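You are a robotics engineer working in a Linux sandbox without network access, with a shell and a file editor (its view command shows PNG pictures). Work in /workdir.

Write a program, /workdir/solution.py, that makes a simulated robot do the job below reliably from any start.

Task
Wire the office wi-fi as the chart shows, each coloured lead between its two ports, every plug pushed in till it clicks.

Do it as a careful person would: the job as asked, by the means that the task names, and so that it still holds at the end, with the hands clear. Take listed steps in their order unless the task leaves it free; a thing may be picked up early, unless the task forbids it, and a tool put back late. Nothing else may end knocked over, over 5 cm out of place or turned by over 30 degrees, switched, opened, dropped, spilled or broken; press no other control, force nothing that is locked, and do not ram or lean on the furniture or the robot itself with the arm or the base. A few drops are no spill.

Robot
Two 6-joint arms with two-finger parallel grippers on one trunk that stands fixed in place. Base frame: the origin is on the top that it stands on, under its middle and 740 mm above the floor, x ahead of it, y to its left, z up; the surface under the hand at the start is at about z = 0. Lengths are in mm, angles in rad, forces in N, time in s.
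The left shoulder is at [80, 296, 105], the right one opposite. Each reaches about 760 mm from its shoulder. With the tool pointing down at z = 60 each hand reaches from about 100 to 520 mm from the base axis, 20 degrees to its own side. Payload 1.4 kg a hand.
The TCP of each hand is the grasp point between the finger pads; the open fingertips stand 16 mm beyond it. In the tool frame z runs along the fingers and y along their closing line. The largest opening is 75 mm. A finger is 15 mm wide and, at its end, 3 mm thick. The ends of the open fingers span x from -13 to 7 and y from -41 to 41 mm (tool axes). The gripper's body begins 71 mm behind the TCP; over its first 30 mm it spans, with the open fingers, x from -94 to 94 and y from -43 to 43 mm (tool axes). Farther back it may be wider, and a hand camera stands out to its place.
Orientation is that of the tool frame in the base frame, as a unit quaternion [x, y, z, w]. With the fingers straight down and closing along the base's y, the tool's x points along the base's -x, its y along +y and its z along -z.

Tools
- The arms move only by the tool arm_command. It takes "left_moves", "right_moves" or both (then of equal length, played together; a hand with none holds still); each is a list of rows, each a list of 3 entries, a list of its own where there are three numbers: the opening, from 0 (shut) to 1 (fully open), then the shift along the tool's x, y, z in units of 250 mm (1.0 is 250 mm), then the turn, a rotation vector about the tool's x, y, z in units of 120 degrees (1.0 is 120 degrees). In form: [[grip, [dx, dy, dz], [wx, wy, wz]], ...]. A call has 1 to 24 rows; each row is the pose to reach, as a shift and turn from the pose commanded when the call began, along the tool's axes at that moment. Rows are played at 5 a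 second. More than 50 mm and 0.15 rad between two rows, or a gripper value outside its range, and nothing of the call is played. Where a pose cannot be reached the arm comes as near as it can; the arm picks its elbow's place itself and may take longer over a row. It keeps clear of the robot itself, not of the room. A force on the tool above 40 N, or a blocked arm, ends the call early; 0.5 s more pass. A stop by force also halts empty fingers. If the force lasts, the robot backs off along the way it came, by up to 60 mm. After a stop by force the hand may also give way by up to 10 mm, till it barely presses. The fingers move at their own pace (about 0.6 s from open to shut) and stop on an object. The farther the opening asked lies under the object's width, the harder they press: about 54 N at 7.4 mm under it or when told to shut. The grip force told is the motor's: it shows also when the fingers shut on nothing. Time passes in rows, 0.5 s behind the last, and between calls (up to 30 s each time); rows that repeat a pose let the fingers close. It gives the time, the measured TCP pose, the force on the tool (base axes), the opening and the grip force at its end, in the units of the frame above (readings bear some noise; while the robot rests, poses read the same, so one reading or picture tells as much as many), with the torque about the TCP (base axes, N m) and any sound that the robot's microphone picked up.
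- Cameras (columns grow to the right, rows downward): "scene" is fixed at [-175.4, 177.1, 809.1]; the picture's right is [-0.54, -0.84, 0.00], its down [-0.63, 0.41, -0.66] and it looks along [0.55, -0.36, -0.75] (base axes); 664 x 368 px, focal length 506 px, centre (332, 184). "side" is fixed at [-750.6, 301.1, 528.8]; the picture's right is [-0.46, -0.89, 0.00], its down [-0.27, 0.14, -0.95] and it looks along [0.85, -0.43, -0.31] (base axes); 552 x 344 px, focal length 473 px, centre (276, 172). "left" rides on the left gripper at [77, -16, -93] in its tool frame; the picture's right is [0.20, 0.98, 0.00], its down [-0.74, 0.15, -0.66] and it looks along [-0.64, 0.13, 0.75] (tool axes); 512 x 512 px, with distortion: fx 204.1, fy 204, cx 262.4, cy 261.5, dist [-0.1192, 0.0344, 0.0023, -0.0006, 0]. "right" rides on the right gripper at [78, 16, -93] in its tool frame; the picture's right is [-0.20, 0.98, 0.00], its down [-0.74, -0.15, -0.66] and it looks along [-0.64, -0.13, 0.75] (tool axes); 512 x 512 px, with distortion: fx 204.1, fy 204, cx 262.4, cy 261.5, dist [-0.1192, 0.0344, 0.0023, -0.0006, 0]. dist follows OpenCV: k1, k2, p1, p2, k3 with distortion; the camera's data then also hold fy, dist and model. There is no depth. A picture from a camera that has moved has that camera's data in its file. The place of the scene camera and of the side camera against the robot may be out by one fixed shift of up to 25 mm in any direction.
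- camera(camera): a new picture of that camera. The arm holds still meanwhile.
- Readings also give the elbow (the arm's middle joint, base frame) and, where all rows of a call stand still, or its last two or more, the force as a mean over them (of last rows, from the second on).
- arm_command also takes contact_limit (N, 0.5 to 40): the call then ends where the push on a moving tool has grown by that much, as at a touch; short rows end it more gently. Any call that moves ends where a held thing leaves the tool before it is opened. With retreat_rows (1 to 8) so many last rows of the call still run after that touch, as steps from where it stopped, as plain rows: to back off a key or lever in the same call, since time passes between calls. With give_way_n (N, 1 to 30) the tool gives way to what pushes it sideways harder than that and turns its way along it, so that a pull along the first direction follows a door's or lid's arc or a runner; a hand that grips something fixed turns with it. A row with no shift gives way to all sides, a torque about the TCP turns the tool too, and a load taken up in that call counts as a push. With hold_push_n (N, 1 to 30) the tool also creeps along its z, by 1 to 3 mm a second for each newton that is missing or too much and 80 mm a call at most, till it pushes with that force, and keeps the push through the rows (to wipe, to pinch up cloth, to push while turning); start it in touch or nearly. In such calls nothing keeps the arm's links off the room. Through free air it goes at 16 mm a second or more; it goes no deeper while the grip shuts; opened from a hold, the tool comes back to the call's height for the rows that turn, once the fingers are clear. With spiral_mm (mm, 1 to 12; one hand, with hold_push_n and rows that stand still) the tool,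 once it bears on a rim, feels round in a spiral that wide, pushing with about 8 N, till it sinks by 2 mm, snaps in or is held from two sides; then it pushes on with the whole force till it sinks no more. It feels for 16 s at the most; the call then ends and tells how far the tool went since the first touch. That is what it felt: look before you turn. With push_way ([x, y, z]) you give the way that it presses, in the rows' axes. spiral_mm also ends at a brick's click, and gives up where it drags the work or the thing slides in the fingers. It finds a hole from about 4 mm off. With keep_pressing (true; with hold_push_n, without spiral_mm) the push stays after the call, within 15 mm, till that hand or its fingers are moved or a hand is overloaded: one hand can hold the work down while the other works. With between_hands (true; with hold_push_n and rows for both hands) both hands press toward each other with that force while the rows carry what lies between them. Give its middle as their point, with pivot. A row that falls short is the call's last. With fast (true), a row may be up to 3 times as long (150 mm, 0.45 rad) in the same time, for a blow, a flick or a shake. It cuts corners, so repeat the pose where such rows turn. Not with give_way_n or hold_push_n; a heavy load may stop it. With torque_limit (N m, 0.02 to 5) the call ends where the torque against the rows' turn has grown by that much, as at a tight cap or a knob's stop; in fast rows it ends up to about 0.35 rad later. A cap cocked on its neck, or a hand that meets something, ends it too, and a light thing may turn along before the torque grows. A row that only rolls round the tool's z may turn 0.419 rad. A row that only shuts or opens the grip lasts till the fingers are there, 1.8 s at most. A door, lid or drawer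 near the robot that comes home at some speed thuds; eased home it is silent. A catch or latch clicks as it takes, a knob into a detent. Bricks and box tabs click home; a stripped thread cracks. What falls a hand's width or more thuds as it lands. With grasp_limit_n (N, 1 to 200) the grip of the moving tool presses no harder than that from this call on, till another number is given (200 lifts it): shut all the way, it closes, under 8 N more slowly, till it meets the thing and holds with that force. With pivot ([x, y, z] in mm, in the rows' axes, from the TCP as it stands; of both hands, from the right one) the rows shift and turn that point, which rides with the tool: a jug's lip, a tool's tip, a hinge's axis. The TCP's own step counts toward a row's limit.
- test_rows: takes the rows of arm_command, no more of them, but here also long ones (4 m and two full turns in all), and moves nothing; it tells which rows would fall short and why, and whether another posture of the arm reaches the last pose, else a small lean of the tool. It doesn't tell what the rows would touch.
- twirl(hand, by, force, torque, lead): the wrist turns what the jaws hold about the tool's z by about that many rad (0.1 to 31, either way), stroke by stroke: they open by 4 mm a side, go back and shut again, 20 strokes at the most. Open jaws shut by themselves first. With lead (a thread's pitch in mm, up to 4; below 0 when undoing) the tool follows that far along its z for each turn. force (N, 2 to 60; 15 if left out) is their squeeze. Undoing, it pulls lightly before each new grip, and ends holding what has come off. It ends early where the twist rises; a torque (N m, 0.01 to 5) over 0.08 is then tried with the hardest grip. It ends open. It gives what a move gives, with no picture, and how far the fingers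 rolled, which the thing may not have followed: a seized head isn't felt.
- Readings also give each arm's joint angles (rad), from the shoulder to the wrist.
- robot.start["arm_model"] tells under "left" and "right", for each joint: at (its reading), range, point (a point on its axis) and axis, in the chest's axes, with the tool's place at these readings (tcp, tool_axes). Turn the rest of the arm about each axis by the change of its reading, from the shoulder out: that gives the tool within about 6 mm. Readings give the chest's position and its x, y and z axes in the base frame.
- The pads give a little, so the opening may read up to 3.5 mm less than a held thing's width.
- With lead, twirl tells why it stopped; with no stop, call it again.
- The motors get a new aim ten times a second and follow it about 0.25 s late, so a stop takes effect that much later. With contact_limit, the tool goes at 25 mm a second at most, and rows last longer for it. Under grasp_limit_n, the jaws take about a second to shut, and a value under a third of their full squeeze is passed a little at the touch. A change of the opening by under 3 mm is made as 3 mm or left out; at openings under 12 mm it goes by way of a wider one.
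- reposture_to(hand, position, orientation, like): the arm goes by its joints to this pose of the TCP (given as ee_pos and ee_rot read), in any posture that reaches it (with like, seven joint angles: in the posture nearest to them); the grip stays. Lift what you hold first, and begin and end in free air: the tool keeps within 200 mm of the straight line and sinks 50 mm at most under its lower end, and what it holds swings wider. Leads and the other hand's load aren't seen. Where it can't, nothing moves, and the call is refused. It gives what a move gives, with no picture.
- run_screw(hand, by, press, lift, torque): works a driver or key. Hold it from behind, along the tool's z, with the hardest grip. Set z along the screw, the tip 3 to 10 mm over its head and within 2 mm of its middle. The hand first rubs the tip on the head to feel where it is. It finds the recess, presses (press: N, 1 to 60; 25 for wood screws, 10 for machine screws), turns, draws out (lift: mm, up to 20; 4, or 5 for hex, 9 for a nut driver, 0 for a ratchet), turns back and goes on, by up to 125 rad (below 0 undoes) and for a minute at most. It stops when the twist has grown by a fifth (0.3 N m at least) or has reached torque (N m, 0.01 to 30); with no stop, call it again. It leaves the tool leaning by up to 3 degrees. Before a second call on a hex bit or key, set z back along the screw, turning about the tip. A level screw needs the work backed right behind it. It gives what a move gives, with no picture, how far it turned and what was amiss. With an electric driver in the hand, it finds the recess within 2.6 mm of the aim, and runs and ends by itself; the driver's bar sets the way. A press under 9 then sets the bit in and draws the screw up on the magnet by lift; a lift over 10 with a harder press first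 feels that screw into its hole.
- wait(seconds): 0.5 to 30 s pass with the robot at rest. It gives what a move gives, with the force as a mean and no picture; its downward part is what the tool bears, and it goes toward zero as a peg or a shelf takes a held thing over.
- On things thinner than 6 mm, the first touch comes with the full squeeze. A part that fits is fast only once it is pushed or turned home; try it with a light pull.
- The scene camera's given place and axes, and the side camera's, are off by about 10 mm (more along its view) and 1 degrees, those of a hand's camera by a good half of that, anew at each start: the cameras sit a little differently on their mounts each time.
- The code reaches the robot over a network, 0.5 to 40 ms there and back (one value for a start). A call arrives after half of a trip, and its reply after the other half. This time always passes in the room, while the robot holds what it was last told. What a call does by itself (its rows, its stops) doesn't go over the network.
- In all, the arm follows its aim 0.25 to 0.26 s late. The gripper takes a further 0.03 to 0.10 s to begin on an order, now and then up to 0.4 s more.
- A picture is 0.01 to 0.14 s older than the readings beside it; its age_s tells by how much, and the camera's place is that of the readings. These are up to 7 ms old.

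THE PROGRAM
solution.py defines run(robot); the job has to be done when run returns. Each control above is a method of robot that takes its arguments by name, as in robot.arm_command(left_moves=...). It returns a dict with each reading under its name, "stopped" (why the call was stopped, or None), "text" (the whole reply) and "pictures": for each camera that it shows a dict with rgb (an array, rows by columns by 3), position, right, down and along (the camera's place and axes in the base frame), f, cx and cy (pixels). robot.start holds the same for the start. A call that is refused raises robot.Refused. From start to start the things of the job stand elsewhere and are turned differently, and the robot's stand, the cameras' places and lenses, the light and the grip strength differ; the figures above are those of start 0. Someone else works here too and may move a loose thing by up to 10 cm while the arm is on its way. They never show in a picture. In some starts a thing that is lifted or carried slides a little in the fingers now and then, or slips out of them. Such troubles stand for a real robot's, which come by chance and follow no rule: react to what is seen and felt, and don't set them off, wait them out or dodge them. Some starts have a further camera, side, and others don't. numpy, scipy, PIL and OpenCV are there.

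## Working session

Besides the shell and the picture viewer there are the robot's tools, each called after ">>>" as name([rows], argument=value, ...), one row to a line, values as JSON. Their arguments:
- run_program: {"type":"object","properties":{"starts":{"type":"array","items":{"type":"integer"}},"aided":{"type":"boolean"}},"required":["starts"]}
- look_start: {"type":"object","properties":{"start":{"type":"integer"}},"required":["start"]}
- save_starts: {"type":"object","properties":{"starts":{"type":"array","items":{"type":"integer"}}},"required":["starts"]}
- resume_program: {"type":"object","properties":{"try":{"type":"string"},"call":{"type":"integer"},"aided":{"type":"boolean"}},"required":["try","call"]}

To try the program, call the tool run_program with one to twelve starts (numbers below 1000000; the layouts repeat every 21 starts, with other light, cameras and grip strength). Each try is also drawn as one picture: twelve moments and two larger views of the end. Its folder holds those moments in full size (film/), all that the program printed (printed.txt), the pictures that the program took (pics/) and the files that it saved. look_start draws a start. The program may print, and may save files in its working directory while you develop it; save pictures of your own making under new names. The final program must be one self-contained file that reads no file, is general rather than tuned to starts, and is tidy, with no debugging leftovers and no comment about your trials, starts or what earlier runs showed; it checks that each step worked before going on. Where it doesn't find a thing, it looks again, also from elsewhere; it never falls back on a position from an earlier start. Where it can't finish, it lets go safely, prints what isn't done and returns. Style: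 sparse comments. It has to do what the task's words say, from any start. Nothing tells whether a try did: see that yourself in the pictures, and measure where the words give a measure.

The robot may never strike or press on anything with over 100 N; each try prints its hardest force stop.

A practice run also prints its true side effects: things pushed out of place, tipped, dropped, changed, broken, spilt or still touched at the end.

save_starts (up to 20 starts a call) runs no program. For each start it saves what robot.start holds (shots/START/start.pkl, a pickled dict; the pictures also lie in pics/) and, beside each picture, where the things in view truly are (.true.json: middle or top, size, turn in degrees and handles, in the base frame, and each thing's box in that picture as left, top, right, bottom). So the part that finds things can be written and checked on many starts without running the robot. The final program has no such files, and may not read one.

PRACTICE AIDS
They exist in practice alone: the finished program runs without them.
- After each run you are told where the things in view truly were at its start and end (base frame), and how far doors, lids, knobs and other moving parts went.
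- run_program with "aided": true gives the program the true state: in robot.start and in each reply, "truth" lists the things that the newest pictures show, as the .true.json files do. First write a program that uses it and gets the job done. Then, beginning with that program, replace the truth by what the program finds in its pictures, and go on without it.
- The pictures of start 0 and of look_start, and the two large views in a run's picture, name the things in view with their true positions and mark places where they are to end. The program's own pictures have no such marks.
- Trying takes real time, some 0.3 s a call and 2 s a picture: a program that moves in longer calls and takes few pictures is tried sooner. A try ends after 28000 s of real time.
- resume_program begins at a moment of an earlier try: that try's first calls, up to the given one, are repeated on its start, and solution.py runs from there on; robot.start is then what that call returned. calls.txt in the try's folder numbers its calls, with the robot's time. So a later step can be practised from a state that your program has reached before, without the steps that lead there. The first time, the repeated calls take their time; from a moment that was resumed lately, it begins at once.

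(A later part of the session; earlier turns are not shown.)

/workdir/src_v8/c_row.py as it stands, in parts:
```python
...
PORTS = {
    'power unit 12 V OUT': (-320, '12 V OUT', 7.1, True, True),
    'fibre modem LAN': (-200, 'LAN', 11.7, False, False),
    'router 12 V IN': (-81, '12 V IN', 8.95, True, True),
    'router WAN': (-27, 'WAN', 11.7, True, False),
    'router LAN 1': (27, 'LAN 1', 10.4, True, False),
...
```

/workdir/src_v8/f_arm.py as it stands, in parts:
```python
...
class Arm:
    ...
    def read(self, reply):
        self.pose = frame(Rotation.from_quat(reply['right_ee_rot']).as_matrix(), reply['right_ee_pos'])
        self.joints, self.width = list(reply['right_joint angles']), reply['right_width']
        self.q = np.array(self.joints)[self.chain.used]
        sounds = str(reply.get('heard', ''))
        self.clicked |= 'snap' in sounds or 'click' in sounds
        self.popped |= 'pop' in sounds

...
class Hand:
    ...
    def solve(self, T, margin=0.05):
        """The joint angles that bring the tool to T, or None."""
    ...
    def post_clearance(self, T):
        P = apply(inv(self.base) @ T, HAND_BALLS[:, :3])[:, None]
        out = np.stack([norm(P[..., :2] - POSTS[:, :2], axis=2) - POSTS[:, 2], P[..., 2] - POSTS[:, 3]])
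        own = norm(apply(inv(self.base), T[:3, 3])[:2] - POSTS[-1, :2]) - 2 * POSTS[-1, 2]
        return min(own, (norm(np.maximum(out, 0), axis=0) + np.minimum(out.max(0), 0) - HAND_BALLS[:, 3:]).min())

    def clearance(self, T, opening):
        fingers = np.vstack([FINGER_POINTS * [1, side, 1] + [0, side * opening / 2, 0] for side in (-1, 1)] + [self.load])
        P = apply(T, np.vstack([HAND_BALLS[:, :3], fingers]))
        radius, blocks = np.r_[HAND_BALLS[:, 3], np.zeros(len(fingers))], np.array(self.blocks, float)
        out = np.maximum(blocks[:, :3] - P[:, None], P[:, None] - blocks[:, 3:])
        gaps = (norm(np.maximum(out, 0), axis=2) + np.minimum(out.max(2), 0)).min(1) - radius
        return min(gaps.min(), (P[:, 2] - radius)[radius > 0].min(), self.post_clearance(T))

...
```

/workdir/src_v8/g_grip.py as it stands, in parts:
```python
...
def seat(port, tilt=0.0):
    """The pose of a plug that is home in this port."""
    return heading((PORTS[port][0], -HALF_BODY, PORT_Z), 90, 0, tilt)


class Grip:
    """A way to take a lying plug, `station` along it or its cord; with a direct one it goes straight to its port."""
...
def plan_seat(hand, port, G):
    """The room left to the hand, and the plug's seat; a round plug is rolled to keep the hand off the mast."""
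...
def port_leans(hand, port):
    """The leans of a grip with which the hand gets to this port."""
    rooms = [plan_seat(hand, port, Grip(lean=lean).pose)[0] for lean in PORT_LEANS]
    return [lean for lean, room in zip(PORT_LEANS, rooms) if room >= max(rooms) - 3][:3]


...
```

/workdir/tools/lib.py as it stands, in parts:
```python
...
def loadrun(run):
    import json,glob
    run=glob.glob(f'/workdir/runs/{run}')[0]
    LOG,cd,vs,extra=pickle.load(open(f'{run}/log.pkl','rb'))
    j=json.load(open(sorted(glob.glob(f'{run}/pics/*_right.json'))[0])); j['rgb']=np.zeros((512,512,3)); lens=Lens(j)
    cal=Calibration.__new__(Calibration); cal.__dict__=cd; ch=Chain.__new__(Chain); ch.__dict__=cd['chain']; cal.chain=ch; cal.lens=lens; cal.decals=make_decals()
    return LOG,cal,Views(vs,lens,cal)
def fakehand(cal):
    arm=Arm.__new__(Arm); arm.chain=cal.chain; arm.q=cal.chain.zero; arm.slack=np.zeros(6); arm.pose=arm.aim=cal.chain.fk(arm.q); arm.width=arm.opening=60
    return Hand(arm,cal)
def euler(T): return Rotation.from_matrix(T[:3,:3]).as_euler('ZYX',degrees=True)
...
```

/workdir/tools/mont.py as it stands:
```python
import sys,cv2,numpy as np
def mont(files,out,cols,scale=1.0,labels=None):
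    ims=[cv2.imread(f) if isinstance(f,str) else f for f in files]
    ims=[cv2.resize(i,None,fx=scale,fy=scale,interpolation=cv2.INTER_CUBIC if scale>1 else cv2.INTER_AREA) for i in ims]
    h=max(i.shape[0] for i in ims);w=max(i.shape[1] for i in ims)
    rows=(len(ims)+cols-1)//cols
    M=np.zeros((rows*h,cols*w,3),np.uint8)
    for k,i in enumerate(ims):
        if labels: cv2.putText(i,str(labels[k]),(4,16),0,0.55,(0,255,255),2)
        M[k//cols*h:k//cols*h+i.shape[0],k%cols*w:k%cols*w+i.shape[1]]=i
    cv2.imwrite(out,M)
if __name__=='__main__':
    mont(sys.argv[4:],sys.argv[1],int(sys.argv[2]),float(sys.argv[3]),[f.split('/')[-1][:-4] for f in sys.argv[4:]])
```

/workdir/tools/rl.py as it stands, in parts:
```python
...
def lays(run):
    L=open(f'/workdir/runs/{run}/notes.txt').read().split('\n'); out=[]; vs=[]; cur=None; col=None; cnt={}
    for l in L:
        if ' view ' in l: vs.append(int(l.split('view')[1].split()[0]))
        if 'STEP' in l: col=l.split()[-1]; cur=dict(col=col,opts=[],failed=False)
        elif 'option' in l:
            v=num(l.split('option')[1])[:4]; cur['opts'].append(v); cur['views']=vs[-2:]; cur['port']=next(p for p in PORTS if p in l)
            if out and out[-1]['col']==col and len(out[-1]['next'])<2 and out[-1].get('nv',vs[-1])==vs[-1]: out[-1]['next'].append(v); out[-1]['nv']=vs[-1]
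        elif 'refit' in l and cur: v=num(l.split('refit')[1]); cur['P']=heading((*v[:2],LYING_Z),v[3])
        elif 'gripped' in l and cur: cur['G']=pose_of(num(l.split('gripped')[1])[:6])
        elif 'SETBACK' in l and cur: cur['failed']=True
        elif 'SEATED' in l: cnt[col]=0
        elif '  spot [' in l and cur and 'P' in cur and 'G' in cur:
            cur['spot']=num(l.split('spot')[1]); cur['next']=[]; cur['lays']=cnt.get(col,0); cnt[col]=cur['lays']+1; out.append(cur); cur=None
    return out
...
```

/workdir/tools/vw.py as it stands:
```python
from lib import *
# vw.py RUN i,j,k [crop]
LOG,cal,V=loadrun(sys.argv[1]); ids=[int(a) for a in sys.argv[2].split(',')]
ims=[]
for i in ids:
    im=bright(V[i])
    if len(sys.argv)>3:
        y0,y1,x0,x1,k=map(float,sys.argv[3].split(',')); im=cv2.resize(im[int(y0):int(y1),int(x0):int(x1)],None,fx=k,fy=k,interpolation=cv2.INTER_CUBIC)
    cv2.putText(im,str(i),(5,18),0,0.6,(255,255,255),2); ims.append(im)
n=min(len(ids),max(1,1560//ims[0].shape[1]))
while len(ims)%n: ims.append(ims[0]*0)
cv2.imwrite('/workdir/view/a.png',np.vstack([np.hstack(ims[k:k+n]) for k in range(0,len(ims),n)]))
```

```bash
cd /workdir; for s in 339 360 381 402; do echo == $s; sed -n '/  foot /,$p' runs/044_start$s/notes.txt | grep "foot\|against red\|pinch\|SETBACK\|gripped\|stopped in\|viewpoint\|OFF\|barred\|SEATED\|snap\|pop" | grep -v "was blocked; the" | cut -c1-210 | sed 's/np.float64//' | head -48; done; for s in 321 322 323 324; do grep "foot\|against red\|viewpoint" runs/044_start$s/notes.txt; done
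```

```text
== 339
[242]   foot [-340.31 -155.71] [-354.31 -163.71]
[242]   against red 4 [ 0  2  7 10 12 13 13] [ 0  0  0  7 12 13 11 11 11 12 17 13 16 12 11  7  9]
[242]   pinch [-354.31 -163.71] ((-136.19104228986575), 0, 0, 0) [-236.31  -95.71    3.  ]
[245] SETBACK the fingers met something on their way down
[256]   foot [-340.31 -155.71] [-354.31 -163.71]
[256]   against red 4 [ 6  9 15 20 19 16 13] [ 0  3  6 15 19 13 13 15 16 18 22 22 16 15 12 14 10]
[256]   barred [-256.69 -110.71   35.32   -0.    -15.      0.  ] the hand would meet the robot's body
[256]   barred [-284.69 -108.71   35.32   -0.    -15.      0.  ] the hand would meet the robot's body
[256]   pinch [-354.31 -163.71] ((-107.91200118615167), 20, 180, 0) [-260.31 -110.71   20.  ]
[261]   gripped [ 100.64   53.     27.71 -180.     19.77   -0.  ] asked [100.34  53.    28.69 180.    20.     0.  ] width 2.3
[274]   foot [-340.31 -155.71] [-354.31 -165.71]
[274]   against red 4 [0 0 0 0 0 0 0] [ 0  0  0  0  0  0  0  0  0  0  6 12 14 10 11 17 14]
[279] SETBACK the fingers met something on their way down
[296]   SEATED red router 12 V IN False
[310] SETBACK the fingers met something on their way down
[321]   foot [-339.91 -155.91] [-353.91 -163.91]
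[321]   against red 4 [0 0 0 0 0 0 0] [0 0 0 0 0 0 3 6 7 9 8 8 7 8 6 5 5]
[326] SETBACK the fingers met something on their way down
[344] SETBACK the fingers met something on their way down
[355]   foot [-339.93 -156.05] [-353.93 -164.05]
[355]   against red 4 [0 0 0 0 0 0 2] [ 0  0  0  0  0  2 13 14 14 16 18 20 21 16 15 13 12]
[360] SETBACK the fingers met something on their way down
[378] SETBACK the fingers met something on their way down
== 360
[285]   foot [-339.45 -155.36] [-355.45 -163.36]
[285]   against red 4 [ 3  3  6  8 13 13 14] [ 0  1  3  6 13 14 11 17 16 11 11 11  8  6  6  7  9]
[285]   pinch [-355.45 -163.36] ((-87.6184911990614), 20, 180, 0) [-286.45 -109.36   26.  ]
[292]   gripped [  74.5    54.     33.58 -180.     19.94    0.  ] asked [ 75.34  54.    34.69 180.    20.     0.  ] width 2.7
[305]   foot [-339.45 -155.36] [-355.45 -165.36]
[305]   against red 4 [0 0 0 0 0 0 0] [0 0 0 0 0 0 0 0 0 0 0 0 0 0 0 0 0]
[310] SETBACK the fingers met something on their way down
[327]   SEATED red router 12 V IN False
[343]         arm 4 t 567.4 w 29.9 stopped in row 4 (right hand): the force on the tool passed its limit at 40 N (the readings are from after the stop); the commanded pose is now the me
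[344] SETBACK the arm was stopped
[355]   foot [-339.62 -155.46] [-353.62 -165.46]
[355]   against red 4 [0 0 0 0 0 0 0] [0 0 0 0 0 0 0 0 0 0 0 0 0 0 0 0 0]
[360] SETBACK the fingers met something on their way down
[380] SETBACK the fingers met something on their way down
[391]   foot [-340.02 -156.  ] [-354.02 -166.  ]
[391]   against red 4 [0 0 0 0 0 0 0] [0 0 0 0 0 0 0 0 0 0 0 0 0 0 0 0 0]
[396]         arm 4 t 636.1 w 29.9 stopped in row 4 (right hand): the force on the tool passed its limit at 40 N (the readings are from after the stop); the commanded pose is now the me
[397] SETBACK the arm was stopped
[417]         arm 4 t 664.2 w 29.9 stopped in row 4 (right hand): the force on the tool passed its limit at 40 N (the readings are from after the stop); the commanded pose is now the me
[418] SETBACK the arm was stopped
== 381
[257]   foot [-339.75 -154.26] [-355.75 -164.26]
[257]   against red 4 [0 0 0 2 7 8 8] [ 0  0  0  0  7  8  8 11  8 12 16 15 17 13 11 10 10]
[257]   barred [-283.13 -108.26   38.32   -0.    -15.      0.  ] the hand would meet the robot's body
[257]   pinch [-355.75 -164.26] ((-149.77316181479245), 0, 180, 0) [-231.75  -80.26    3.  ]
[263]   gripped [ 125.07   84.19   14.17 -170.     -0.03   -0.  ] asked [ 124.69   84.12   11.   -170.      0.      0.  ] width 0.0
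[263] SETBACK the fingers shut on nothing
[274]   foot [-339.75 -154.26] [-353.75 -164.26]
[274]   against red 4 [ 0  0  0  8 14 15 15] [ 0  0  0  0 14 15 13 13 14 15 16 24 17 17 16 14 12]
[274]   barred [-229.44  -85.38   17.1    10.      0.      0.  ] the hand would meet the robot's body
[274]   barred [-225.19  -84.63   18.32   10.    -15.      0.  ] the hand would meet the robot's body
[274]   pinch [-353.75 -164.26] ((-147.87156589419075), 20, 180, 0) [-228.75  -85.26    3.  ]
[280]   gripped [ 131.24   80.1    15.   -170.     20.08    0.  ] asked [ 131.24   80.1    11.69 -170.     20.      0.  ] width 0.0
[280] SETBACK the fingers shut on nothing
[291]   foot [-339.75 -154.26] [-353.75 -164.26]
[291]   against red 4 [ 7 12 15 16 17 18 16] [ 0  0  7 15 17 16 13 16 17 17 22 17 19 16 13 14 14]
[291]   barred [-231.07  -90.13   17.1  -170.      0.      0.  ] the hand would meet the robot's body
[291]   pinch [-353.75 -164.26] ((-128.35108102388543), 0, 0, 0) [-238.75 -107.26    3.  ]
[294] SETBACK the fingers met something on their way down
[305]   foot [-339.75 -154.26] [-353.75 -164.26]
[305]   against red 4 [ 8 15 19 19 21 19 17] [ 1  1  8 19 21 17 16 15 15 21 23 25 22 14 13 14 15]
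[305]   barred [-233.44  -92.38   17.1    10.      0.      0.  ] the hand would meet the robot's body
[305]   barred [-229.19  -91.63   18.32   10.    -15.      0.  ] the hand would meet the robot's body
[305]   pinch [-353.75 -164.26] ((-140.80127840328723), 20, 180, 0) [-232.75  -92.26    3.  ]
[308] SETBACK the fingers met something on their way down
== 402
[235]   foot [-339.43 -154.7 ] [-353.43 -164.7 ]
[235]   against red 4 [ 3  3  4  5  8 11 11] [ 0  0  3  4  8 11 11 15 17 12 12 10  8  7  7  9  6]
[235]   barred [-285.81 -106.7    41.32   -0.    -15.      0.  ] the hand would meet the robot's body
[235]   pinch [-353.43 -164.7 ] ((-86.37129152675674), 20, 180, 0) [-289.43 -106.7    26.  ]
[240]   gripped [ 71.16  58.    33.1  180.    19.87  -0.  ] asked [ 70.34  58.    34.69 180.    20.     0.  ] width 2.7
[253]   foot [-339.43 -154.7 ] [-353.43 -164.7 ]
[253]   against red 4 [0 0 0 0 0 0 0] [0 0 0 0 0 0 0 0 0 0 0 0 0 0 0 0 0]
[258]         arm 4 t 439.7 w 30.0 stopped in row 4 (right hand): the force on the tool passed its limit at 40 N (the readings are from after the stop); the commanded pose is now the me
[259] SETBACK the arm was stopped
[276]   SEATED red router 12 V IN False
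[290] SETBACK the fingers met something on their way down
[301]   foot [-339.44 -155.13] [-355.44 -165.13]
[301]   against red 4 [0 0 0 0 0 0 0] [0 0 0 0 0 0 0 0 0 0 0 0 0 0 0 0 0]
[309]         arm 2 t 503.6 w 26.5 stopped in row 1 (right hand): the force on the tool passed its limit at 40 N (the readings are from after the stop); the commanded pose is now the me
[313]   SEATED red power unit 12 V OUT False
[283]   viewpoint: the hand would meet the robot's body
[293]   foot [-368.27 -173.43] [-354.27 -165.43]
[293]   against red 4 [0 0 0 0 0 0 0] [0 0 0 0 0 0 0 0 0 0 0 0 0 0 0 0 0]
[215]   foot [-345.11 -154.84] [-353.11 -164.84]
[215]   against red 4 [0 0 0 0 0 0 0] [0 0 0 0 0 0 0 0 0 0 0 0 0 0 0 0 0]
[212]   foot [-354.97 -159.47] [-354.97 -163.47]
[212]   against red 4 [0 0 0 0 0 0 0] [0 0 0 0 0 0 0 0 0 0 0 0 0 0 0 0 0]
[182]   foot [-358.24 -167.07] [-354.24 -165.07]
[182]   against red 4 [0 0 0 0 0 0 0] [0 0 0 0 0 0 0 0 0 0 0 0 0 0 0 0 0]
```

```bash
cd /workdir; sed -n '/^\[253\]   foot/,/^\[260\]/p' runs/044_start402/notes.txt | cut -c1-330 | grep -v against; sed -n '/^\[301\]   foot/,/^\[316\]/p' runs/044_start402/notes.txt | cut -c1-330 | grep -v against;  grep -B22 "SEATED red power" runs/044_start402/notes.txt | head -23 | cut -c1-200;  sed -n '/^\[274\]   foot/,/^\[281\]/p' runs/044_start339/notes.txt | cut -c1-330 | grep -v against; cd tools; python - <<'E'
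from lib import *
LOG,cal,V=loadrun('044_start402')
for i in list(range(254,260))+list(range(286,291))+list(range(303,312)):
    n,kw,r=LOG[i]; print(i+1,n,r.get('right_ee_pos'),r.get('right_force'),r.get('right_torque'),r.get('right_joint angles'))
E
```

```text
[253]   foot [-339.43 -154.7 ] [-353.43 -164.7 ]
[253]         test 10 every row is in reach
[253]   travel [-337.09    5.68  120.     78.65   20.      0.  ]
[254]         arm 19 t 434.0 w 60.1
[255]     view 65 marks 2 tool [-338.59    4.25  118.89   79.42   19.6    -0.14] res [-0.1   0.31  0.13]
[255]   standing out red 0 0.07
[255]   INSPECT power unit 12 V OUT 0 True
[255]         test 15 every row is in reach
[255]   travel [-289.81  -36.66   68.19   90.     29.     45.  ]
[256]         arm 14 t 437.9 w 30.0
[257]     view 66 marks 2 tool [-290.74  -37.59   69.49   90.65   29.8    44.6 ] res [ 0.24 -0.01  0.04]
[258]         arm 4 t 439.7 w 30.0 stopped in row 4 (right hand): the force on the tool passed its limit at 40 N (the readings are from after the stop); the commanded pose is now the me
[259]         rep 0 t 440.4 w 30.0
[259] SETBACK the arm was stopped
[260]         arm 2 t 441.4 w 30.0
[301]   foot [-339.44 -155.13] [-355.44 -165.13]
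[301]         test 10 every row is in reach
[301]   travel [-336.99    5.69  120.     78.67   20.     -0.  ]
[302]         arm 19 t 495.9 w 60.1
[303]     view 79 marks 2 tool [-338.12    3.71  118.76   79.6    19.39   -0.06] res [0.17 0.08 0.08]
[303]   standing out red 1 0.01
[303]   INSPECT power unit 12 V OUT 1 True
[303]         test 15 every row is in reach
[303]   travel [-289.81  -37.66   68.19   90.     29.     45.  ]
[304]         arm 14 t 499.8 w 30.0
[305]     view 80 marks 2 tool [-289.95  -37.54   68.44   90.66   30.03   44.44] res [ 0.44 -0.2  -0.2 ]
[306]         arm 4 t 501.4 w 29.6
[307]         arm 1 t 502.1 w 29.6
[308]         arm 1 t 502.9 w 29.6
[309]         arm 2 t 503.6 w 26.5 stopped in row 1 (right hand): the force on the tool passed its limit at 40 N (the readings are from after the stop); the commanded pose is now the me
[310]         rep 0 t 504.3 w 26.5
[311]         arm 2 t 505.4 w 10.5
[312]         arm 18 t 509.6 w 10.5
[312]       tip [4.17 6.73 2.6 ] ang [-0.53 -0.11  0.39] trim [0. 0. 0.]
[312]   pressed 24 (0, 0)
[313]         arm 23 t 514.9 w 10.5
[313]       tip [3.32 6.06 2.38] ang [-2.33  2.15 -0.14] trim [0. 0. 0.]
[313]   pressed 26 (0, 3.5)
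[313]   SEATED red power unit 12 V OUT False
[314]         arm 2 t 515.8 w 21.8
[315]         arm 3 t 517.0 w 21.8
[316]         rep 0 t 517.7 w 21.8
[16]   travel [  -4.99 -172.82   50.8   -25.26   29.      0.  ]
[17]         arm 17 t 32.3 w 28.1
[18]     view 7 marks 1 tool [  -5.65 -172.1    52.29  -25.83   29.07    0.14] res [-0.11 -0.05 -0.06]
[18]   refit [   4.37 -177.49    4.98] [-28.11   1.16  -0.66] doubt [0.02 0.03 0.07]
[19]         arm 5 t 34.1 w 28.1
[20]         arm 1 t 34.9 w 28.1
[21]         arm 2 t 36.0 w 10.9
[21]   gripped [-10.57   0.    11.77   0.    29.33   0.  ] asked [-10.66   0.    12.7   -0.    29.     0.  ] width 10.9
[21]         test 16 every row is in reach
[21]   travel [-311.68  -55.57   46.92   90.     29.33   45.  ]
[22]         arm 24 t 41.5 w 10.9
[23]         arm 5 t 43.0 w 10.9
[24]         arm 14 t 46.4 w 10.9
[24]       tip [-0.09 -7.93 -2.87] ang [-0.1  -0.01 -0.12] trim [0. 0. 0.]
[25]     view 8 marks 0 tool [-311.58  -41.73   43.19   89.88   29.13   44.85] res [ 0.22 -0.22 -0.73]
[25]   slip -1.5 0.0 edges 1.68
[26]         arm 24 t 51.9 w 10.9
[26]       tip [ 1.09  7.28 -0.33] ang [-0.42 -0.36 -0.49] trim [0.25 1.22 1.77]
[26]   captured red power unit 12 V OUT try 0
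[27]         arm 18 t 56.1 w 10.9 heard: snap
[27]       tip [ 1.12 11.72  0.21] ang [-0.13 -1.49 -0.96] trim [0.25 1.22 1.77]
[27]   pressed 24 (0, 0)
[27]   SEATED red power unit 12 V OUT True
[274]   foot [-340.31 -155.71] [-354.31 -165.71]
[274]   travel [-234.92    1.38  120.    123.63   32.      0.  ]
[275]         arm 13 t 456.1 w 60.0
[276]     view 71 marks 2 tool [-236.24    1.79  120.1   124.2    31.76   -0.05] res [0.39 0.38 0.31]
[276]   standing out red 0 0.03
[276]   INSPECT power unit 12 V OUT 0 True
[276]         test 15 every row is in reach
[276]   travel [-289.81  -36.66   68.19   90.     29.     45.  ]
[277]         arm 14 t 459.9 w 29.9
[278]     view 72 marks 1 tool [-290.61  -38.09   68.79   90.76   29.95   44.81] res [0.64 0.12 0.27]
[279]         arm 4 t 461.5 w 29.9
[279] SETBACK the fingers met something on their way down
[280]         arm 2 t 462.4 w 29.9
[281]         arm 2 t 463.4 w 29.9
255 camera None None None None
256 arm_command [130.9, 60.9, 80.6] [1.1, 0.8, 1.0] [-0.06, -0.01, -0.01] [1.122, -0.106, 0.0, 2.431, -0.065, 1.155, 0.698]
257 camera None None None None
258 arm_command [123.3, 77.5, 64.7] [-1.2, -1.5, 2.8] [-0.1, -0.04, -0.17] [1.166, -0.016, 0.0, 2.435, -0.175, 1.18, 0.737]
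259 reposture_to [122.0, 77.7, 64.8] [1.0, 2.5, -0.7] [-0.06, 0.02, 0.05] [1.169, -0.017, 0.0, 2.435, -0.175, 1.18, 0.738]
260 arm_command [123.1, 77.6, 64.8] [0.4, 0.4, -0.1] [-0.01, -0.03, -0.03] [1.166, -0.016, 0.0, 2.435, -0.175, 1.18, 0.738]
287 camera None None None None
288 arm_command [132.9, 59.9, 79.3] [1.0, 1.5, 0.6] [-0.03, -0.01, -0.01] [1.112, -0.099, 0.0, 2.431, -0.065, 1.147, 0.691]
289 camera None None None None
290 arm_command [123.6, 77.4, 64.6] [-1.3, -15.0, 10.1] [-0.04, -0.77, -0.91] [1.164, -0.016, 0.0, 2.431, -0.166, 1.182, 0.745]
291 arm_command [123.6, 77.2, 64.6] [-1.3, -12.0, 9.8] [-0.11, -0.61, -0.76] [1.164, -0.016, 0.0, 2.431, -0.166, 1.182, 0.745]
304 arm_command [131.6, 60.8, 79.0] [0.0, -1.2, 1.0] [-0.03, 0.0, -0.02] [1.122, -0.103, 0.0, 2.435, -0.068, 1.162, 0.696]
305 camera None None None None
306 arm_command [122.1, 76.9, 62.4] [-2.2, -12.6, 9.7] [-0.04, -0.82, -1.04] [1.173, -0.016, 0.0, 2.438, -0.175, 1.194, 0.749]
307 arm_command [122.2, 77.4, 62.3] [-3.9, -18.6, 14.6] [-0.07, -1.15, -1.38] [1.175, -0.016, 0.0, 2.438, -0.175, 1.201, 0.754]
308 arm_command [122.3, 77.3, 62.1] [-4.9, -20.8, 15.4] [-0.05, -1.21, -1.47] [1.175, -0.014, 0.0, 2.438, -0.175, 1.201, 0.754]
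309 arm_command [122.5, 76.4, 61.9] [0.2, -0.4, -0.3] [0.03, 0.01, 0.04] [1.171, -0.016, 0.0, 2.438, -0.169, 1.199, 0.756]
310 reposture_to [122.7, 76.3, 61.9] [-0.5, 0.2, 0.7] [-0.05, -0.02, 0.02] [1.171, -0.016, 0.0, 2.438, -0.169, 1.199, 0.756]
311 arm_command [122.4, 76.4, 62.3] [0.3, -0.6, 1.3] [-0.02, -0.05, 0.0] [1.171, -0.016, 0.0, 2.438, -0.171, 1.194, 0.756]
312 arm_command [121.7, 76.9, 61.6] [0.1, -6.9, 6.3] [0.01, -0.07, -0.14] [1.168, -0.009, 0.0, 2.442, -0.183, 1.182, 0.75]
```

```bash
cd /workdir/tools; python - <<'E'
from lib import *
for run in ('044_start402','044_start321'):
    LOG,cal,V=loadrun(run); hand=fakehand(cal)
    for port in PORTS:
        leans=port_leans(hand,port); S=plan_seat(hand,port,Grip(lean=leans[0]).pose)[1]
        print(port,leans,round(euler(S)[2]),[(st,op,round(hand.clearance(S@Grip(st,leans[0],opening=op).pose,op),1)) for st in (-2,-7,-10) for op in (30,24,12)])
    port='power unit 12 V OUT'
    for tilt in (25,35,45):
        for lean in (29,33,38,41):
            T=seat(port,tilt)@Grip(-7,lean,opening=24).pose
            hand2=fakehand(cal); hand2.post_clearance=lambda T:99
            print(tilt,lean,[round(hand2.clearance(T,op),1) for op in (30,24,22,12)],round(hand.post_clearance(T),1),hand.solve(T,0.03) is not None)
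E
python vw.py 044_start402 66,80
```

```text
power unit 12 V OUT [29] 45 [(-2, 30, np.float64(-7.4)), (-2, 24, np.float64(-5.3)), (-2, 12, np.float64(-1.1)), (-7, 30, np.float64(-3.2)), (-7, 24, np.float64(-3.2)), (-7, 12, np.float64(-1.1)), (-10, 30, np.float64(-2.2)), (-10, 24, np.float64(-1.0)), (-10, 12, np.float64(-0.2))]
fibre modem LAN [33, 38, 29] 0 [(-2, 30, np.float64(4.2)), (-2, 24, np.float64(4.2)), (-2, 12, np.float64(4.2)), (-7, 30, np.float64(9.1)), (-7, 24, np.float64(9.1)), (-7, 12, np.float64(9.1)), (-10, 30, np.float64(12.1)), (-10, 24, np.float64(12.1)), (-10, 12, np.float64(12.1))]
router 12 V IN [33, 38, 29] 0 [(-2, 30, np.float64(4.2)), (-2, 24, np.float64(4.2)), (-2, 12, np.float64(4.2)), (-7, 30, np.float64(9.1)), (-7, 24, np.float64(9.1)), (-7, 12, np.float64(9.1)), (-10, 30, np.float64(12.1)), (-10, 24, np.float64(12.1)), (-10, 12, np.float64(12.1))]
router WAN [33, 38, 29] 0 [(-2, 30, np.float64(4.2)), (-2, 24, np.float64(4.2)), (-2, 12, np.float64(4.2)), (-7, 30, np.float64(9.1)), (-7, 24, np.float64(9.1)), (-7, 12, np.float64(9.1)), (-10, 30, np.float64(12.1)), (-10, 24, np.float64(12.1)), (-10, 12, np.float64(12.1))]
router LAN 1 [33, 38, 29] 0 [(-2, 30, np.float64(4.2)), (-2, 24, np.float64(4.2)), (-2, 12, np.float64(4.2)), (-7, 30, np.float64(9.1)), (-7, 24, np.float64(9.1)), (-7, 12, np.float64(9.1)), (-10, 30, np.float64(12.1)), (-10, 24, np.float64(12.1)), (-10, 12, np.float64(12.1))]
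router LAN 2 [33, 38, 29] 0 [(-2, 30, np.float64(4.2)), (-2, 24, np.float64(4.2)), (-2, 12, np.float64(4.2)), (-7, 30, np.float64(9.1)), (-7, 24, np.float64(9.1)), (-7, 12, np.float64(9.1)), (-10, 30, np.float64(12.1)), (-10, 24, np.float64(12.1)), (-10, 12, np.float64(12.1))]
access point LAN [33, 38, 29] 0 [(-2, 30, np.float64(4.2)), (-2, 24, np.float64(4.2)), (-2, 12, np.float64(4.2)), (-7, 30, np.float64(9.1)), (-7, 24, np.float64(9.1)), (-7, 12, np.float64(9.1)), (-10, 30, np.float64(12.1)), (-10, 24, np.float64(12.1)), (-10, 12, np.float64(12.1))]
print server LAN [33, 38, 29] 0 [(-2, 30, np.float64(4.2)), (-2, 24, np.float64(4.2)), (-2, 12, np.float64(4.2)), (-7, 30, np.float64(9.1)), (-7, 24, np.float64(9.1)), (-7, 12, np.float64(9.1)), (-10, 30, np.float64(12.1)), (-10, 24, np.float64(12.1)), (-10, 12, np.float64(12.1))]
25 29 [np.float64(4.7), np.float64(4.7), np.float64(4.7), np.float64(4.7)] -10.4 True
25 33 [np.float64(7.7), np.float64(7.7), np.float64(7.7), np.float64(7.7)] -16.3 True
25 38 [np.float64(11.6), np.float64(11.6), np.float64(11.6), np.float64(11.6)] -22.2 True
25 41 [np.float64(13.9), np.float64(14.0), np.float64(13.9), np.float64(14.0)] -25.5 True
35 29 [np.float64(0.1), np.float64(3.0), np.float64(3.6), np.float64(4.0)] -2.4 True
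35 33 [np.float64(3.8), np.float64(5.0), np.float64(5.6), np.float64(7.6)] -8.3 True
35 38 [np.float64(9.9), np.float64(10.5), np.float64(10.9), np.float64(11.6)] -15.5 True
35 41 [np.float64(13.6), np.float64(13.9), np.float64(13.9), np.float64(13.9)] -19.7 True
45 29 [np.float64(-3.2), np.float64(-3.2), np.float64(-3.2), np.float64(-1.1)] 6.3 True
45 33 [np.float64(0.7), np.float64(0.7), np.float64(1.2), np.float64(2.1)] -0.5 True
45 38 [np.float64(8.1), np.float64(8.2), np.float64(8.4), np.float64(8.9)] -8.9 False
45 41 [np.float64(12.6), np.float64(12.7), np.float64(12.8), np.float64(13.0)] -13.9 False
power unit 12 V OUT [33, 29] 35 [(-2, 30, np.float64(1.5)), (-2, 24, np.float64(2.7)), (-2, 12, np.float64(2.7)), (-7, 30, np.float64(3.8)), (-7, 24, np.float64(5.0)), (-7, 12, np.float64(7.6)), (-10, 30, np.float64(6.7)), (-10, 24, np.float64(7.4)), (-10, 12, np.float64(10.2))]
fibre modem LAN [33, 38, 29] 0 [(-2, 30, np.float64(4.2)), (-2, 24, np.float64(4.2)), (-2, 12, np.float64(4.2)), (-7, 30, np.float64(9.1)), (-7, 24, np.float64(9.1)), (-7, 12, np.float64(9.1)), (-10, 30, np.float64(12.1)), (-10, 24, np.float64(12.1)), (-10, 12, np.float64(12.1))]
router 12 V IN [33, 38, 29] 0 [(-2, 30, np.float64(4.2)), (-2, 24, np.float64(4.2)), (-2, 12, np.float64(4.2)), (-7, 30, np.float64(9.1)), (-7, 24, np.float64(9.1)), (-7, 12, np.float64(9.1)), (-10, 30, np.float64(12.1)), (-10, 24, np.float64(12.1)), (-10, 12, np.float64(12.1))]
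router WAN [33, 38, 29] 0 [(-2, 30, np.float64(4.2)), (-2, 24, np.float64(4.2)), (-2, 12, np.float64(4.2)), (-7, 30, np.float64(9.1)), (-7, 24, np.float64(9.1)), (-7, 12, np.float64(9.1)), (-10, 30, np.float64(12.1)), (-10, 24, np.float64(12.1)), (-10, 12, np.float64(12.1))]
router LAN 1 [33, 38, 29] 0 [(-2, 30, np.float64(4.2)), (-2, 24, np.float64(4.2)), (-2, 12, np.float64(4.2)), (-7, 30, np.float64(9.1)), (-7, 24, np.float64(9.1)), (-7, 12, np.float64(9.1)), (-10, 30, np.float64(12.1)), (-10, 24, np.float64(12.1)), (-10, 12, np.float64(12.1))]
router LAN 2 [33, 38, 29] 0 [(-2, 30, np.float64(4.2)), (-2, 24, np.float64(4.2)), (-2, 12, np.float64(4.2)), (-7, 30, np.float64(9.1)), (-7, 24, np.float64(9.1)), (-7, 12, np.float64(9.1)), (-10, 30, np.float64(12.1)), (-10, 24, np.float64(12.1)), (-10, 12, np.float64(12.1))]
access point LAN [33, 38, 29] 0 [(-2, 30, np.float64(4.2)), (-2, 24, np.float64(4.2)), (-2, 12, np.float64(4.2)), (-7, 30, np.float64(9.1)), (-7, 24, np.float64(9.1)), (-7, 12, np.float64(9.1)), (-10, 30, np.float64(12.1)), (-10, 24, np.float64(12.1)), (-10, 12, np.float64(12.1))]
print server LAN [38, 41] 0 [(-2, 30, np.float64(7.5)), (-2, 24, np.float64(7.5)), (-2, 12, np.float64(7.5)), (-7, 30, np.float64(12.4)), (-7, 24, np.float64(12.4)), (-7, 12, np.float64(12.4)), (-10, 30, np.float64(15.4)), (-10, 24, np.float64(15.4)), (-10, 12, np.float64(15.4))]
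25 29 [np.float64(4.7), np.float64(4.7), np.float64(4.7), np.float64(4.7)] 18.2 True
25 33 [np.float64(7.7), np.float64(7.7), np.float64(7.7), np.float64(7.7)] 9.6 True
25 38 [np.float64(11.6), np.float64(11.6), np.float64(11.6), np.float64(11.6)] -0.6 True
25 41 [np.float64(13.9), np.float64(14.0), np.float64(13.9), np.float64(14.0)] -5.7 True
35 29 [np.float64(0.1), np.float64(3.0), np.float64(3.6), np.float64(4.0)] 23.6 True
35 33 [np.float64(3.8), np.float64(5.0), np.float64(5.6), np.float64(7.6)] 15.1 True
35 38 [np.float64(9.9), np.float64(10.5), np.float64(10.9), np.float64(11.6)] 5.0 True
35 41 [np.float64(13.6), np.float64(13.9), np.float64(13.9), np.float64(13.9)] -0.3 True
45 29 [np.float64(-3.2), np.float64(-3.2), np.float64(-3.2), np.float64(-1.1)] 29.1 True
45 33 [np.float64(0.7), np.float64(0.7), np.float64(1.2), np.float64(2.1)] 20.7 True
45 38 [np.float64(8.1), np.float64(8.2), np.float64(8.4), np.float64(8.9)] 10.6 False
45 41 [np.float64(12.6), np.float64(12.7), np.float64(12.8), np.float64(13.0)] 5.1 False
```

View /workdir/view/a.png

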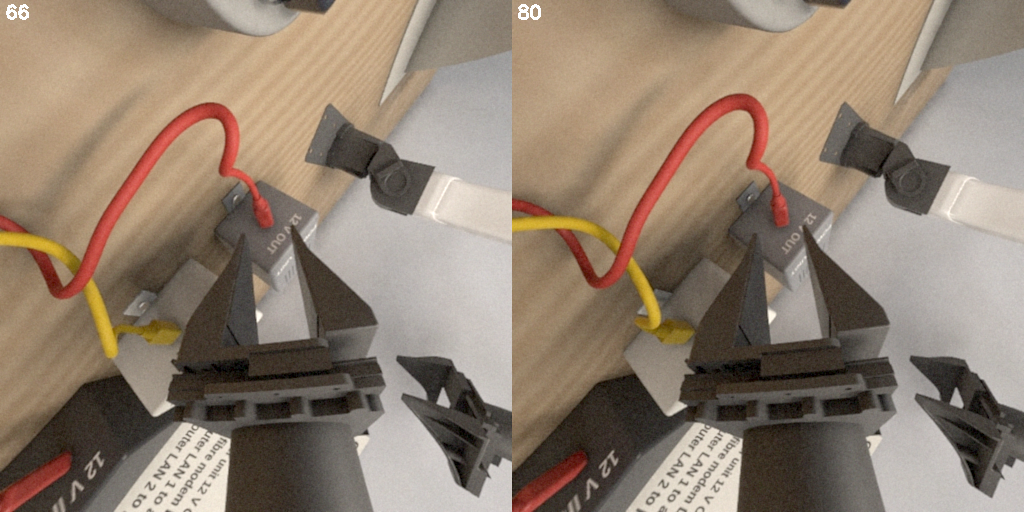

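```bash
cd /workdir; sed -n 1,93p src/f_arm.py; grep -A14 "  pinch" runs/025_start69/notes.txt | cut -c1-200; grep -h "heard" runs/0[234]*/notes.txt | sed 's/.*heard: //' | cut -c1-30 | awk '{print $1,$2}' | sed 's/ stopped//' | sort | uniq -c; cd tools; python - <<'E'
from lib import *
for run,a in (('044_start402',240),('044_start360',292),('044_start339',261),('043_start318',31)):
  LOG,cal,V=loadrun(run)
  for i in range(a-1,a+5):
    n,kw,r=LOG[i]; print(run,i+1,n,kw.get('grasp_limit_n'),r.get('right_ee_pos'),r.get('right_force'),r.get('right_width'),r.get('right_finger_force'))
E
```

```text
# ---------------------------------------------------------------- the arm

FULL_OPENING, VIEWING_OPENING = 75.0, 60.0
FULL_SQUEEZE, SLOW_SQUEEZE, LIGHT_SQUEEZE = 200, 7, 2


def pose_of(v):
    """The tool's pose for (x, y, z, yaw, lean, tilt); tilt rolls it about the level line that it leans along."""
    return heading(v[:3], v[3], 0, v[5]) @ heading((0, 0, 0), 0, 180.0 - v[4])


def numbers_of(T):
    closing = T[:3, 1]
    lean = np.degrees(np.arctan2(-T[2, 0], -T[2, 2]))
    return np.r_[T[:3, 3], np.degrees(np.arctan2(-closing[0], closing[1])), lean, np.degrees(np.arcsin(closing[2]))]


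class Setback(Exception):
    """A step that didn't work out."""


class Arm:
    """Plays paths on the right arm, and keeps track of its command and of the play in its joints."""

    def __init__(self, robot):
        self.robot, self.chain, self.lens = robot, Chain(robot.start), Lens(robot.start['pictures']['right'])
        self.slack, self.opening = np.zeros(6), FULL_OPENING
        self.clicked = self.popped = False
        self.read(robot.start)
        self.aim = self.pose

    def read(self, reply):
        self.pose = frame(Rotation.from_quat(reply['right_ee_rot']).as_matrix(), reply['right_ee_pos'])
        self.joints, self.width = list(reply['right_joint angles']), reply['right_width']
        self.q = np.array(self.joints)[self.chain.used]
        sounds = str(reply.get('heard', ''))
        self.clicked |= 'snap' in sounds or 'click' in sounds
        self.popped |= 'pop' in sounds

    def encoded(self, path, openings):
        steps = [log6(inv(self.aim) @ T) for T in path]
        return [[width / FULL_OPENING, (d[:3] / 250).tolist(), (d[3:] / np.radians(120)).tolist()] for width, d in zip(openings, steps)]

    def short_rows(self, path, opening):
        """The numbers of those rows of a path that the robot would cut short; nothing moves."""
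        try:
            text = self.robot.test_rows(right_moves=self.encoded(path, [opening] * len(path)))['text']
        except self.robot.Refused:
            return []
        found = re.search(r'fall short: rows? ([\d, ]+)', text)
        return [int(k) for k in re.findall(r'\d+', found[1])] if found else []

    def play(self, path, opening=None, since=0, **settings):
        """Moves through poses as the arm reads them, with the new opening from that row on; true if it got to the end."""
        openings = [self.opening if opening is None or k < since else opening for k in range(len(path))]
        for begin in range(0, len(path), 24):
            part = path[begin:begin + 24]
            try:
                reply = self.robot.arm_command(right_moves=self.encoded(part, openings[begin:]), **settings)
            except self.robot.Refused as refusal:
                raise Setback(f'a move was refused: {refusal}') from refusal
            before = self.q
            self.read(reply)
            arrived = not reply['stopped'] and 'out of reach' not in reply['text']
            earlier = self.chain.ik(part[-3], self.q) if arrived and len(part) > 3 else None
            for q in [self.q] if earlier is None else [earlier, self.q]:
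                self.slack = np.clip(self.slack + (q - before) / (2 * PLAY + 0.001), -1, 1)
                before = q
            self.aim, self.opening = part[-1], openings[begin + len(part) - 1 if arrived else begin]
            if not arrived:
                self.aim = self.pose
                self.regain()
                return False
        return True

    def regain(self):
        """Stops, and the robot's guard of its own body, change the command; this sets it to where the arm stands."""
        pose = self.pose
        with suppress(self.robot.Refused):
            self.read(self.robot.reposture_to(hand='right', position=pose[:3, 3].tolist(), like=self.joints,
                                              orientation=Rotation.from_matrix(pose[:3, :3]).as_quat().tolist()))
            self.aim = pose
        if self.aim is not pose:  #D
            note('REFUSED regain')  #D

    def rows(self, poses, step=40.0):
        """A path through these poses in steps that the arm takes."""
        path = [self.aim]
        for T in poses:
            start, d = path[-1], log6(inv(path[-1]) @ T)
            n = int(np.ceil(max(norm(d[:3]) / step, norm(d[3:]) / 0.14, 1e-3)))
            path += [start @ se3(d * k / n) for k in range(1, n + 1)]
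        return path[1:]
[67]   pinch [-367.16 -173.3 ] (np.float64(-141.01418368376991), -15, 0, 0) [-226.16 -175.3     3.  ]
[67]   travel [-226.16 -171.68   50.32   90.    -15.      0.  ]
[68]         arm 6 t 665.5 w 21.7
[69]     view 16 marks 1 tool [-224.27 -171.94   50.68   90.79  -15.06   -0.42] res [-0.21  0.5  -0.39]
[70]         arm 5 t 667.2 w 21.7
[71]         arm 1 t 667.9 w 21.7
[72]         arm 1 t 668.6 w 21.7
[73]         arm 2 t 669.8 w 2.7
[73]   gripped [141.     1.2   13.6   90.   -14.88   0.  ] asked [141.     1.62  12.22  90.   -15.     0.  ] width 2.7
[74]     view 17 marks 3 tool [-227.02 -171.56   18.03   90.12  -14.46   -0.09] res [-0.3   0.72 -0.5 ]
[75]         arm 2 t 670.8 w 4.0
[76]         arm 13 t 674.5 w 4.2
[77]         arm 2 t 675.6 w 15.4
[78]         arm 4 t 676.9 w 15.4
[79]         rep 0 t 677.6 w 15.2
     14 pop 
      3 pop, pop
    164 snap
    360 snap 
044_start402 240 arm_command 200 [84.1, 10.3, 47.1] [0.0, 0.2, -0.1] 2.7 60.5
044_start402 241 arm_command 2 [83.0, 10.2, 47.0] [-0.8, 0.7, -0.4] 3.9 6.0
044_start402 242 arm_command None [151.6, -32.2, 49.3] [-1.1, 0.4, 1.2] 3.9 6.2
044_start402 243 arm_command 200 [151.2, -33.6, 48.2] [-1.0, 0.4, 0.2] 14.8 0.0
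044_start402 244 arm_command None [151.9, -37.0, 80.9] [0.3, -0.1, -1.6] 14.8 0.0
044_start402 245 reposture_to None [151.4, -37.0, 80.5] [0.8, 1.3, 0.7] 14.8 0.1
044_start360 292 arm_command 200 [83.7, 7.4, 47.6] [1.4, 0.6, 0.3] 2.7 60.4
044_start360 293 arm_command 2 [83.2, 7.3, 47.5] [0.1, 0.9, 0.7] 4.1 6.6
044_start360 294 arm_command None [149.2, -38.6, 49.8] [-0.5, 0.8, 1.3] 4.1 6.6
044_start360 295 arm_command 200 [149.0, -39.5, 49.0] [-1.6, 0.7, 0.0] 15.0 0.0
044_start360 296 arm_command None [149.7, -44.1, 81.9] [-0.2, 0.1, -1.3] 15.0 0.1
044_start360 297 reposture_to None [149.4, -43.9, 82.0] [-0.2, 0.2, -0.7] 15.0 0.2
044_start339 261 arm_command 200 [103.5, -13.2, 41.2] [0.1, 0.2, -0.1] 2.3 60.0
044_start339 262 arm_command 2 [103.1, -13.1, 40.8] [1.0, 1.8, -0.1] 4.1 6.1
044_start339 263 arm_command None [178.6, -36.2, 42.5] [-1.9, 1.1, 1.4] 4.1 6.6
044_start339 264 arm_command 200 [177.9, -37.6, 40.9] [-1.0, 0.1, 1.3] 15.1 0.0
044_start339 265 arm_command None [180.1, -38.7, 74.2] [-0.9, 0.0, -0.6] 15.1 0.4
044_start339 266 reposture_to None [178.8, -38.5, 74.3] [0.8, 0.7, -0.3] 15.1 0.4
043_start318 31 arm_command 200 [93.9, 3.9, 47.1] [0.7, 0.3, 0.9] 2.5 59.9
043_start318 32 arm_command 2 [93.3, 4.2, 46.8] [0.2, 0.3, 1.5] 4.0 6.6
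043_start318 33 arm_command None [158.3, -45.0, 48.5] [-1.8, 0.3, 0.9] 4.0 6.3
043_start318 34 arm_command 200 [158.7, -45.4, 48.5] [-1.0, 0.5, 0.2] 15.1 0.0
043_start318 35 arm_command None [159.1, -46.6, 81.6] [-0.7, -1.5, -1.0] 15.1 0.0
043_start318 36 reposture_to None [159.0, -46.3, 81.6] [0.4, -0.6, -0.7] 15.1 0.1
```

```bash
cd /workdir/tools; python - <<'E'
from lib import *
import re
for s in (339,360,381,402,321,322):
    run=f'044_start{s}'; LOG,cal,V=loadrun(run); L=open(f'/workdir/runs/{run}/notes.txt').read().split('\n')
    k=next(i for i,l in enumerate(L) if 'SEATED red power' in l); n=int(L[k][1:L[k].index(']')])
    t=[l for l in L[:k] if 'travel' in l][-1]
    print(s,t,*[(LOG[i][2].get('right_force'),LOG[i][2].get('right_width')) for i in range(n-1,n+2)])
LOG,cal,V=loadrun('044_start402'); hand=fakehand(cal); S=seat('power unit 12 V OUT',45)
for lean in (29,31,33,35):
    print(lean,[(st,op,round(float(hand.clearance(S@Grip(st,lean,opening=op).pose,op)),1),hand.solve(S@Grip(st,lean,opening=op).pose,0.0) is not None) for st,op in ((-7,30),(-10,24),(-12,22))])
E
```

```text
339 [22]   travel [-311.8   -55.95   46.8    90.     29.62   45.  ] ([-1.5, 3.1, -3.2], 11.0) ([-1.9, 0.1, 0.7], 21.8) ([-0.1, 1.8, -1.2], 22.0)
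360 [21]   travel [-310.99  -55.11   47.61   90.     29.22   45.  ] ([-2.2, -1.8, 0.0], 10.9) ([-2.3, -0.2, 0.8], 21.8) ([0.4, 2.7, -1.7], 21.8)
381 [21]   travel [-311.23  -55.3    47.37   90.     29.23   45.  ] ([-2.4, -0.6, 0.1], 10.7) ([-1.8, -0.7, 0.6], 21.8) ([0.2, 1.7, -0.6], 21.8)
402 [21]   travel [-311.68  -55.57   46.92   90.     29.33   45.  ] ([-1.4, 1.6, -1.9], 10.9) ([-1.2, 0.5, -0.6], 21.8) ([-0.6, 0.7, -0.9], 21.8)
321 [22]   travel [-313.08  -56.99   48.49   90.     33.27   35.  ] ([-0.1, 3.0, -0.6], 10.6) ([-0.1, -0.2, 0.9], 21.6) ([-0.6, -0.2, -2.8], 21.6)
322 [76]   travel [-310.93  -55.48   47.67   90.     28.93   45.  ] ([-0.4, -2.3, 0.4], 10.9) ([-1.6, -0.4, 1.0], 21.8) ([1.0, 0.9, -1.7], 21.8)
29 [(-7, 30, -3.2, True), (-10, 24, -1.0, True), (-12, 22, -0.2, True)]
31 [(-7, 30, -2.3, True), (-10, 24, 0.7, True), (-12, 22, 1.6, True)]
33 [(-7, 30, -0.5, True), (-10, 24, -1.2, True), (-12, 22, -1.6, True)]
35 [(-7, 30, -3.9, True), (-10, 24, -4.5, True), (-12, 22, -4.9, True)]
```

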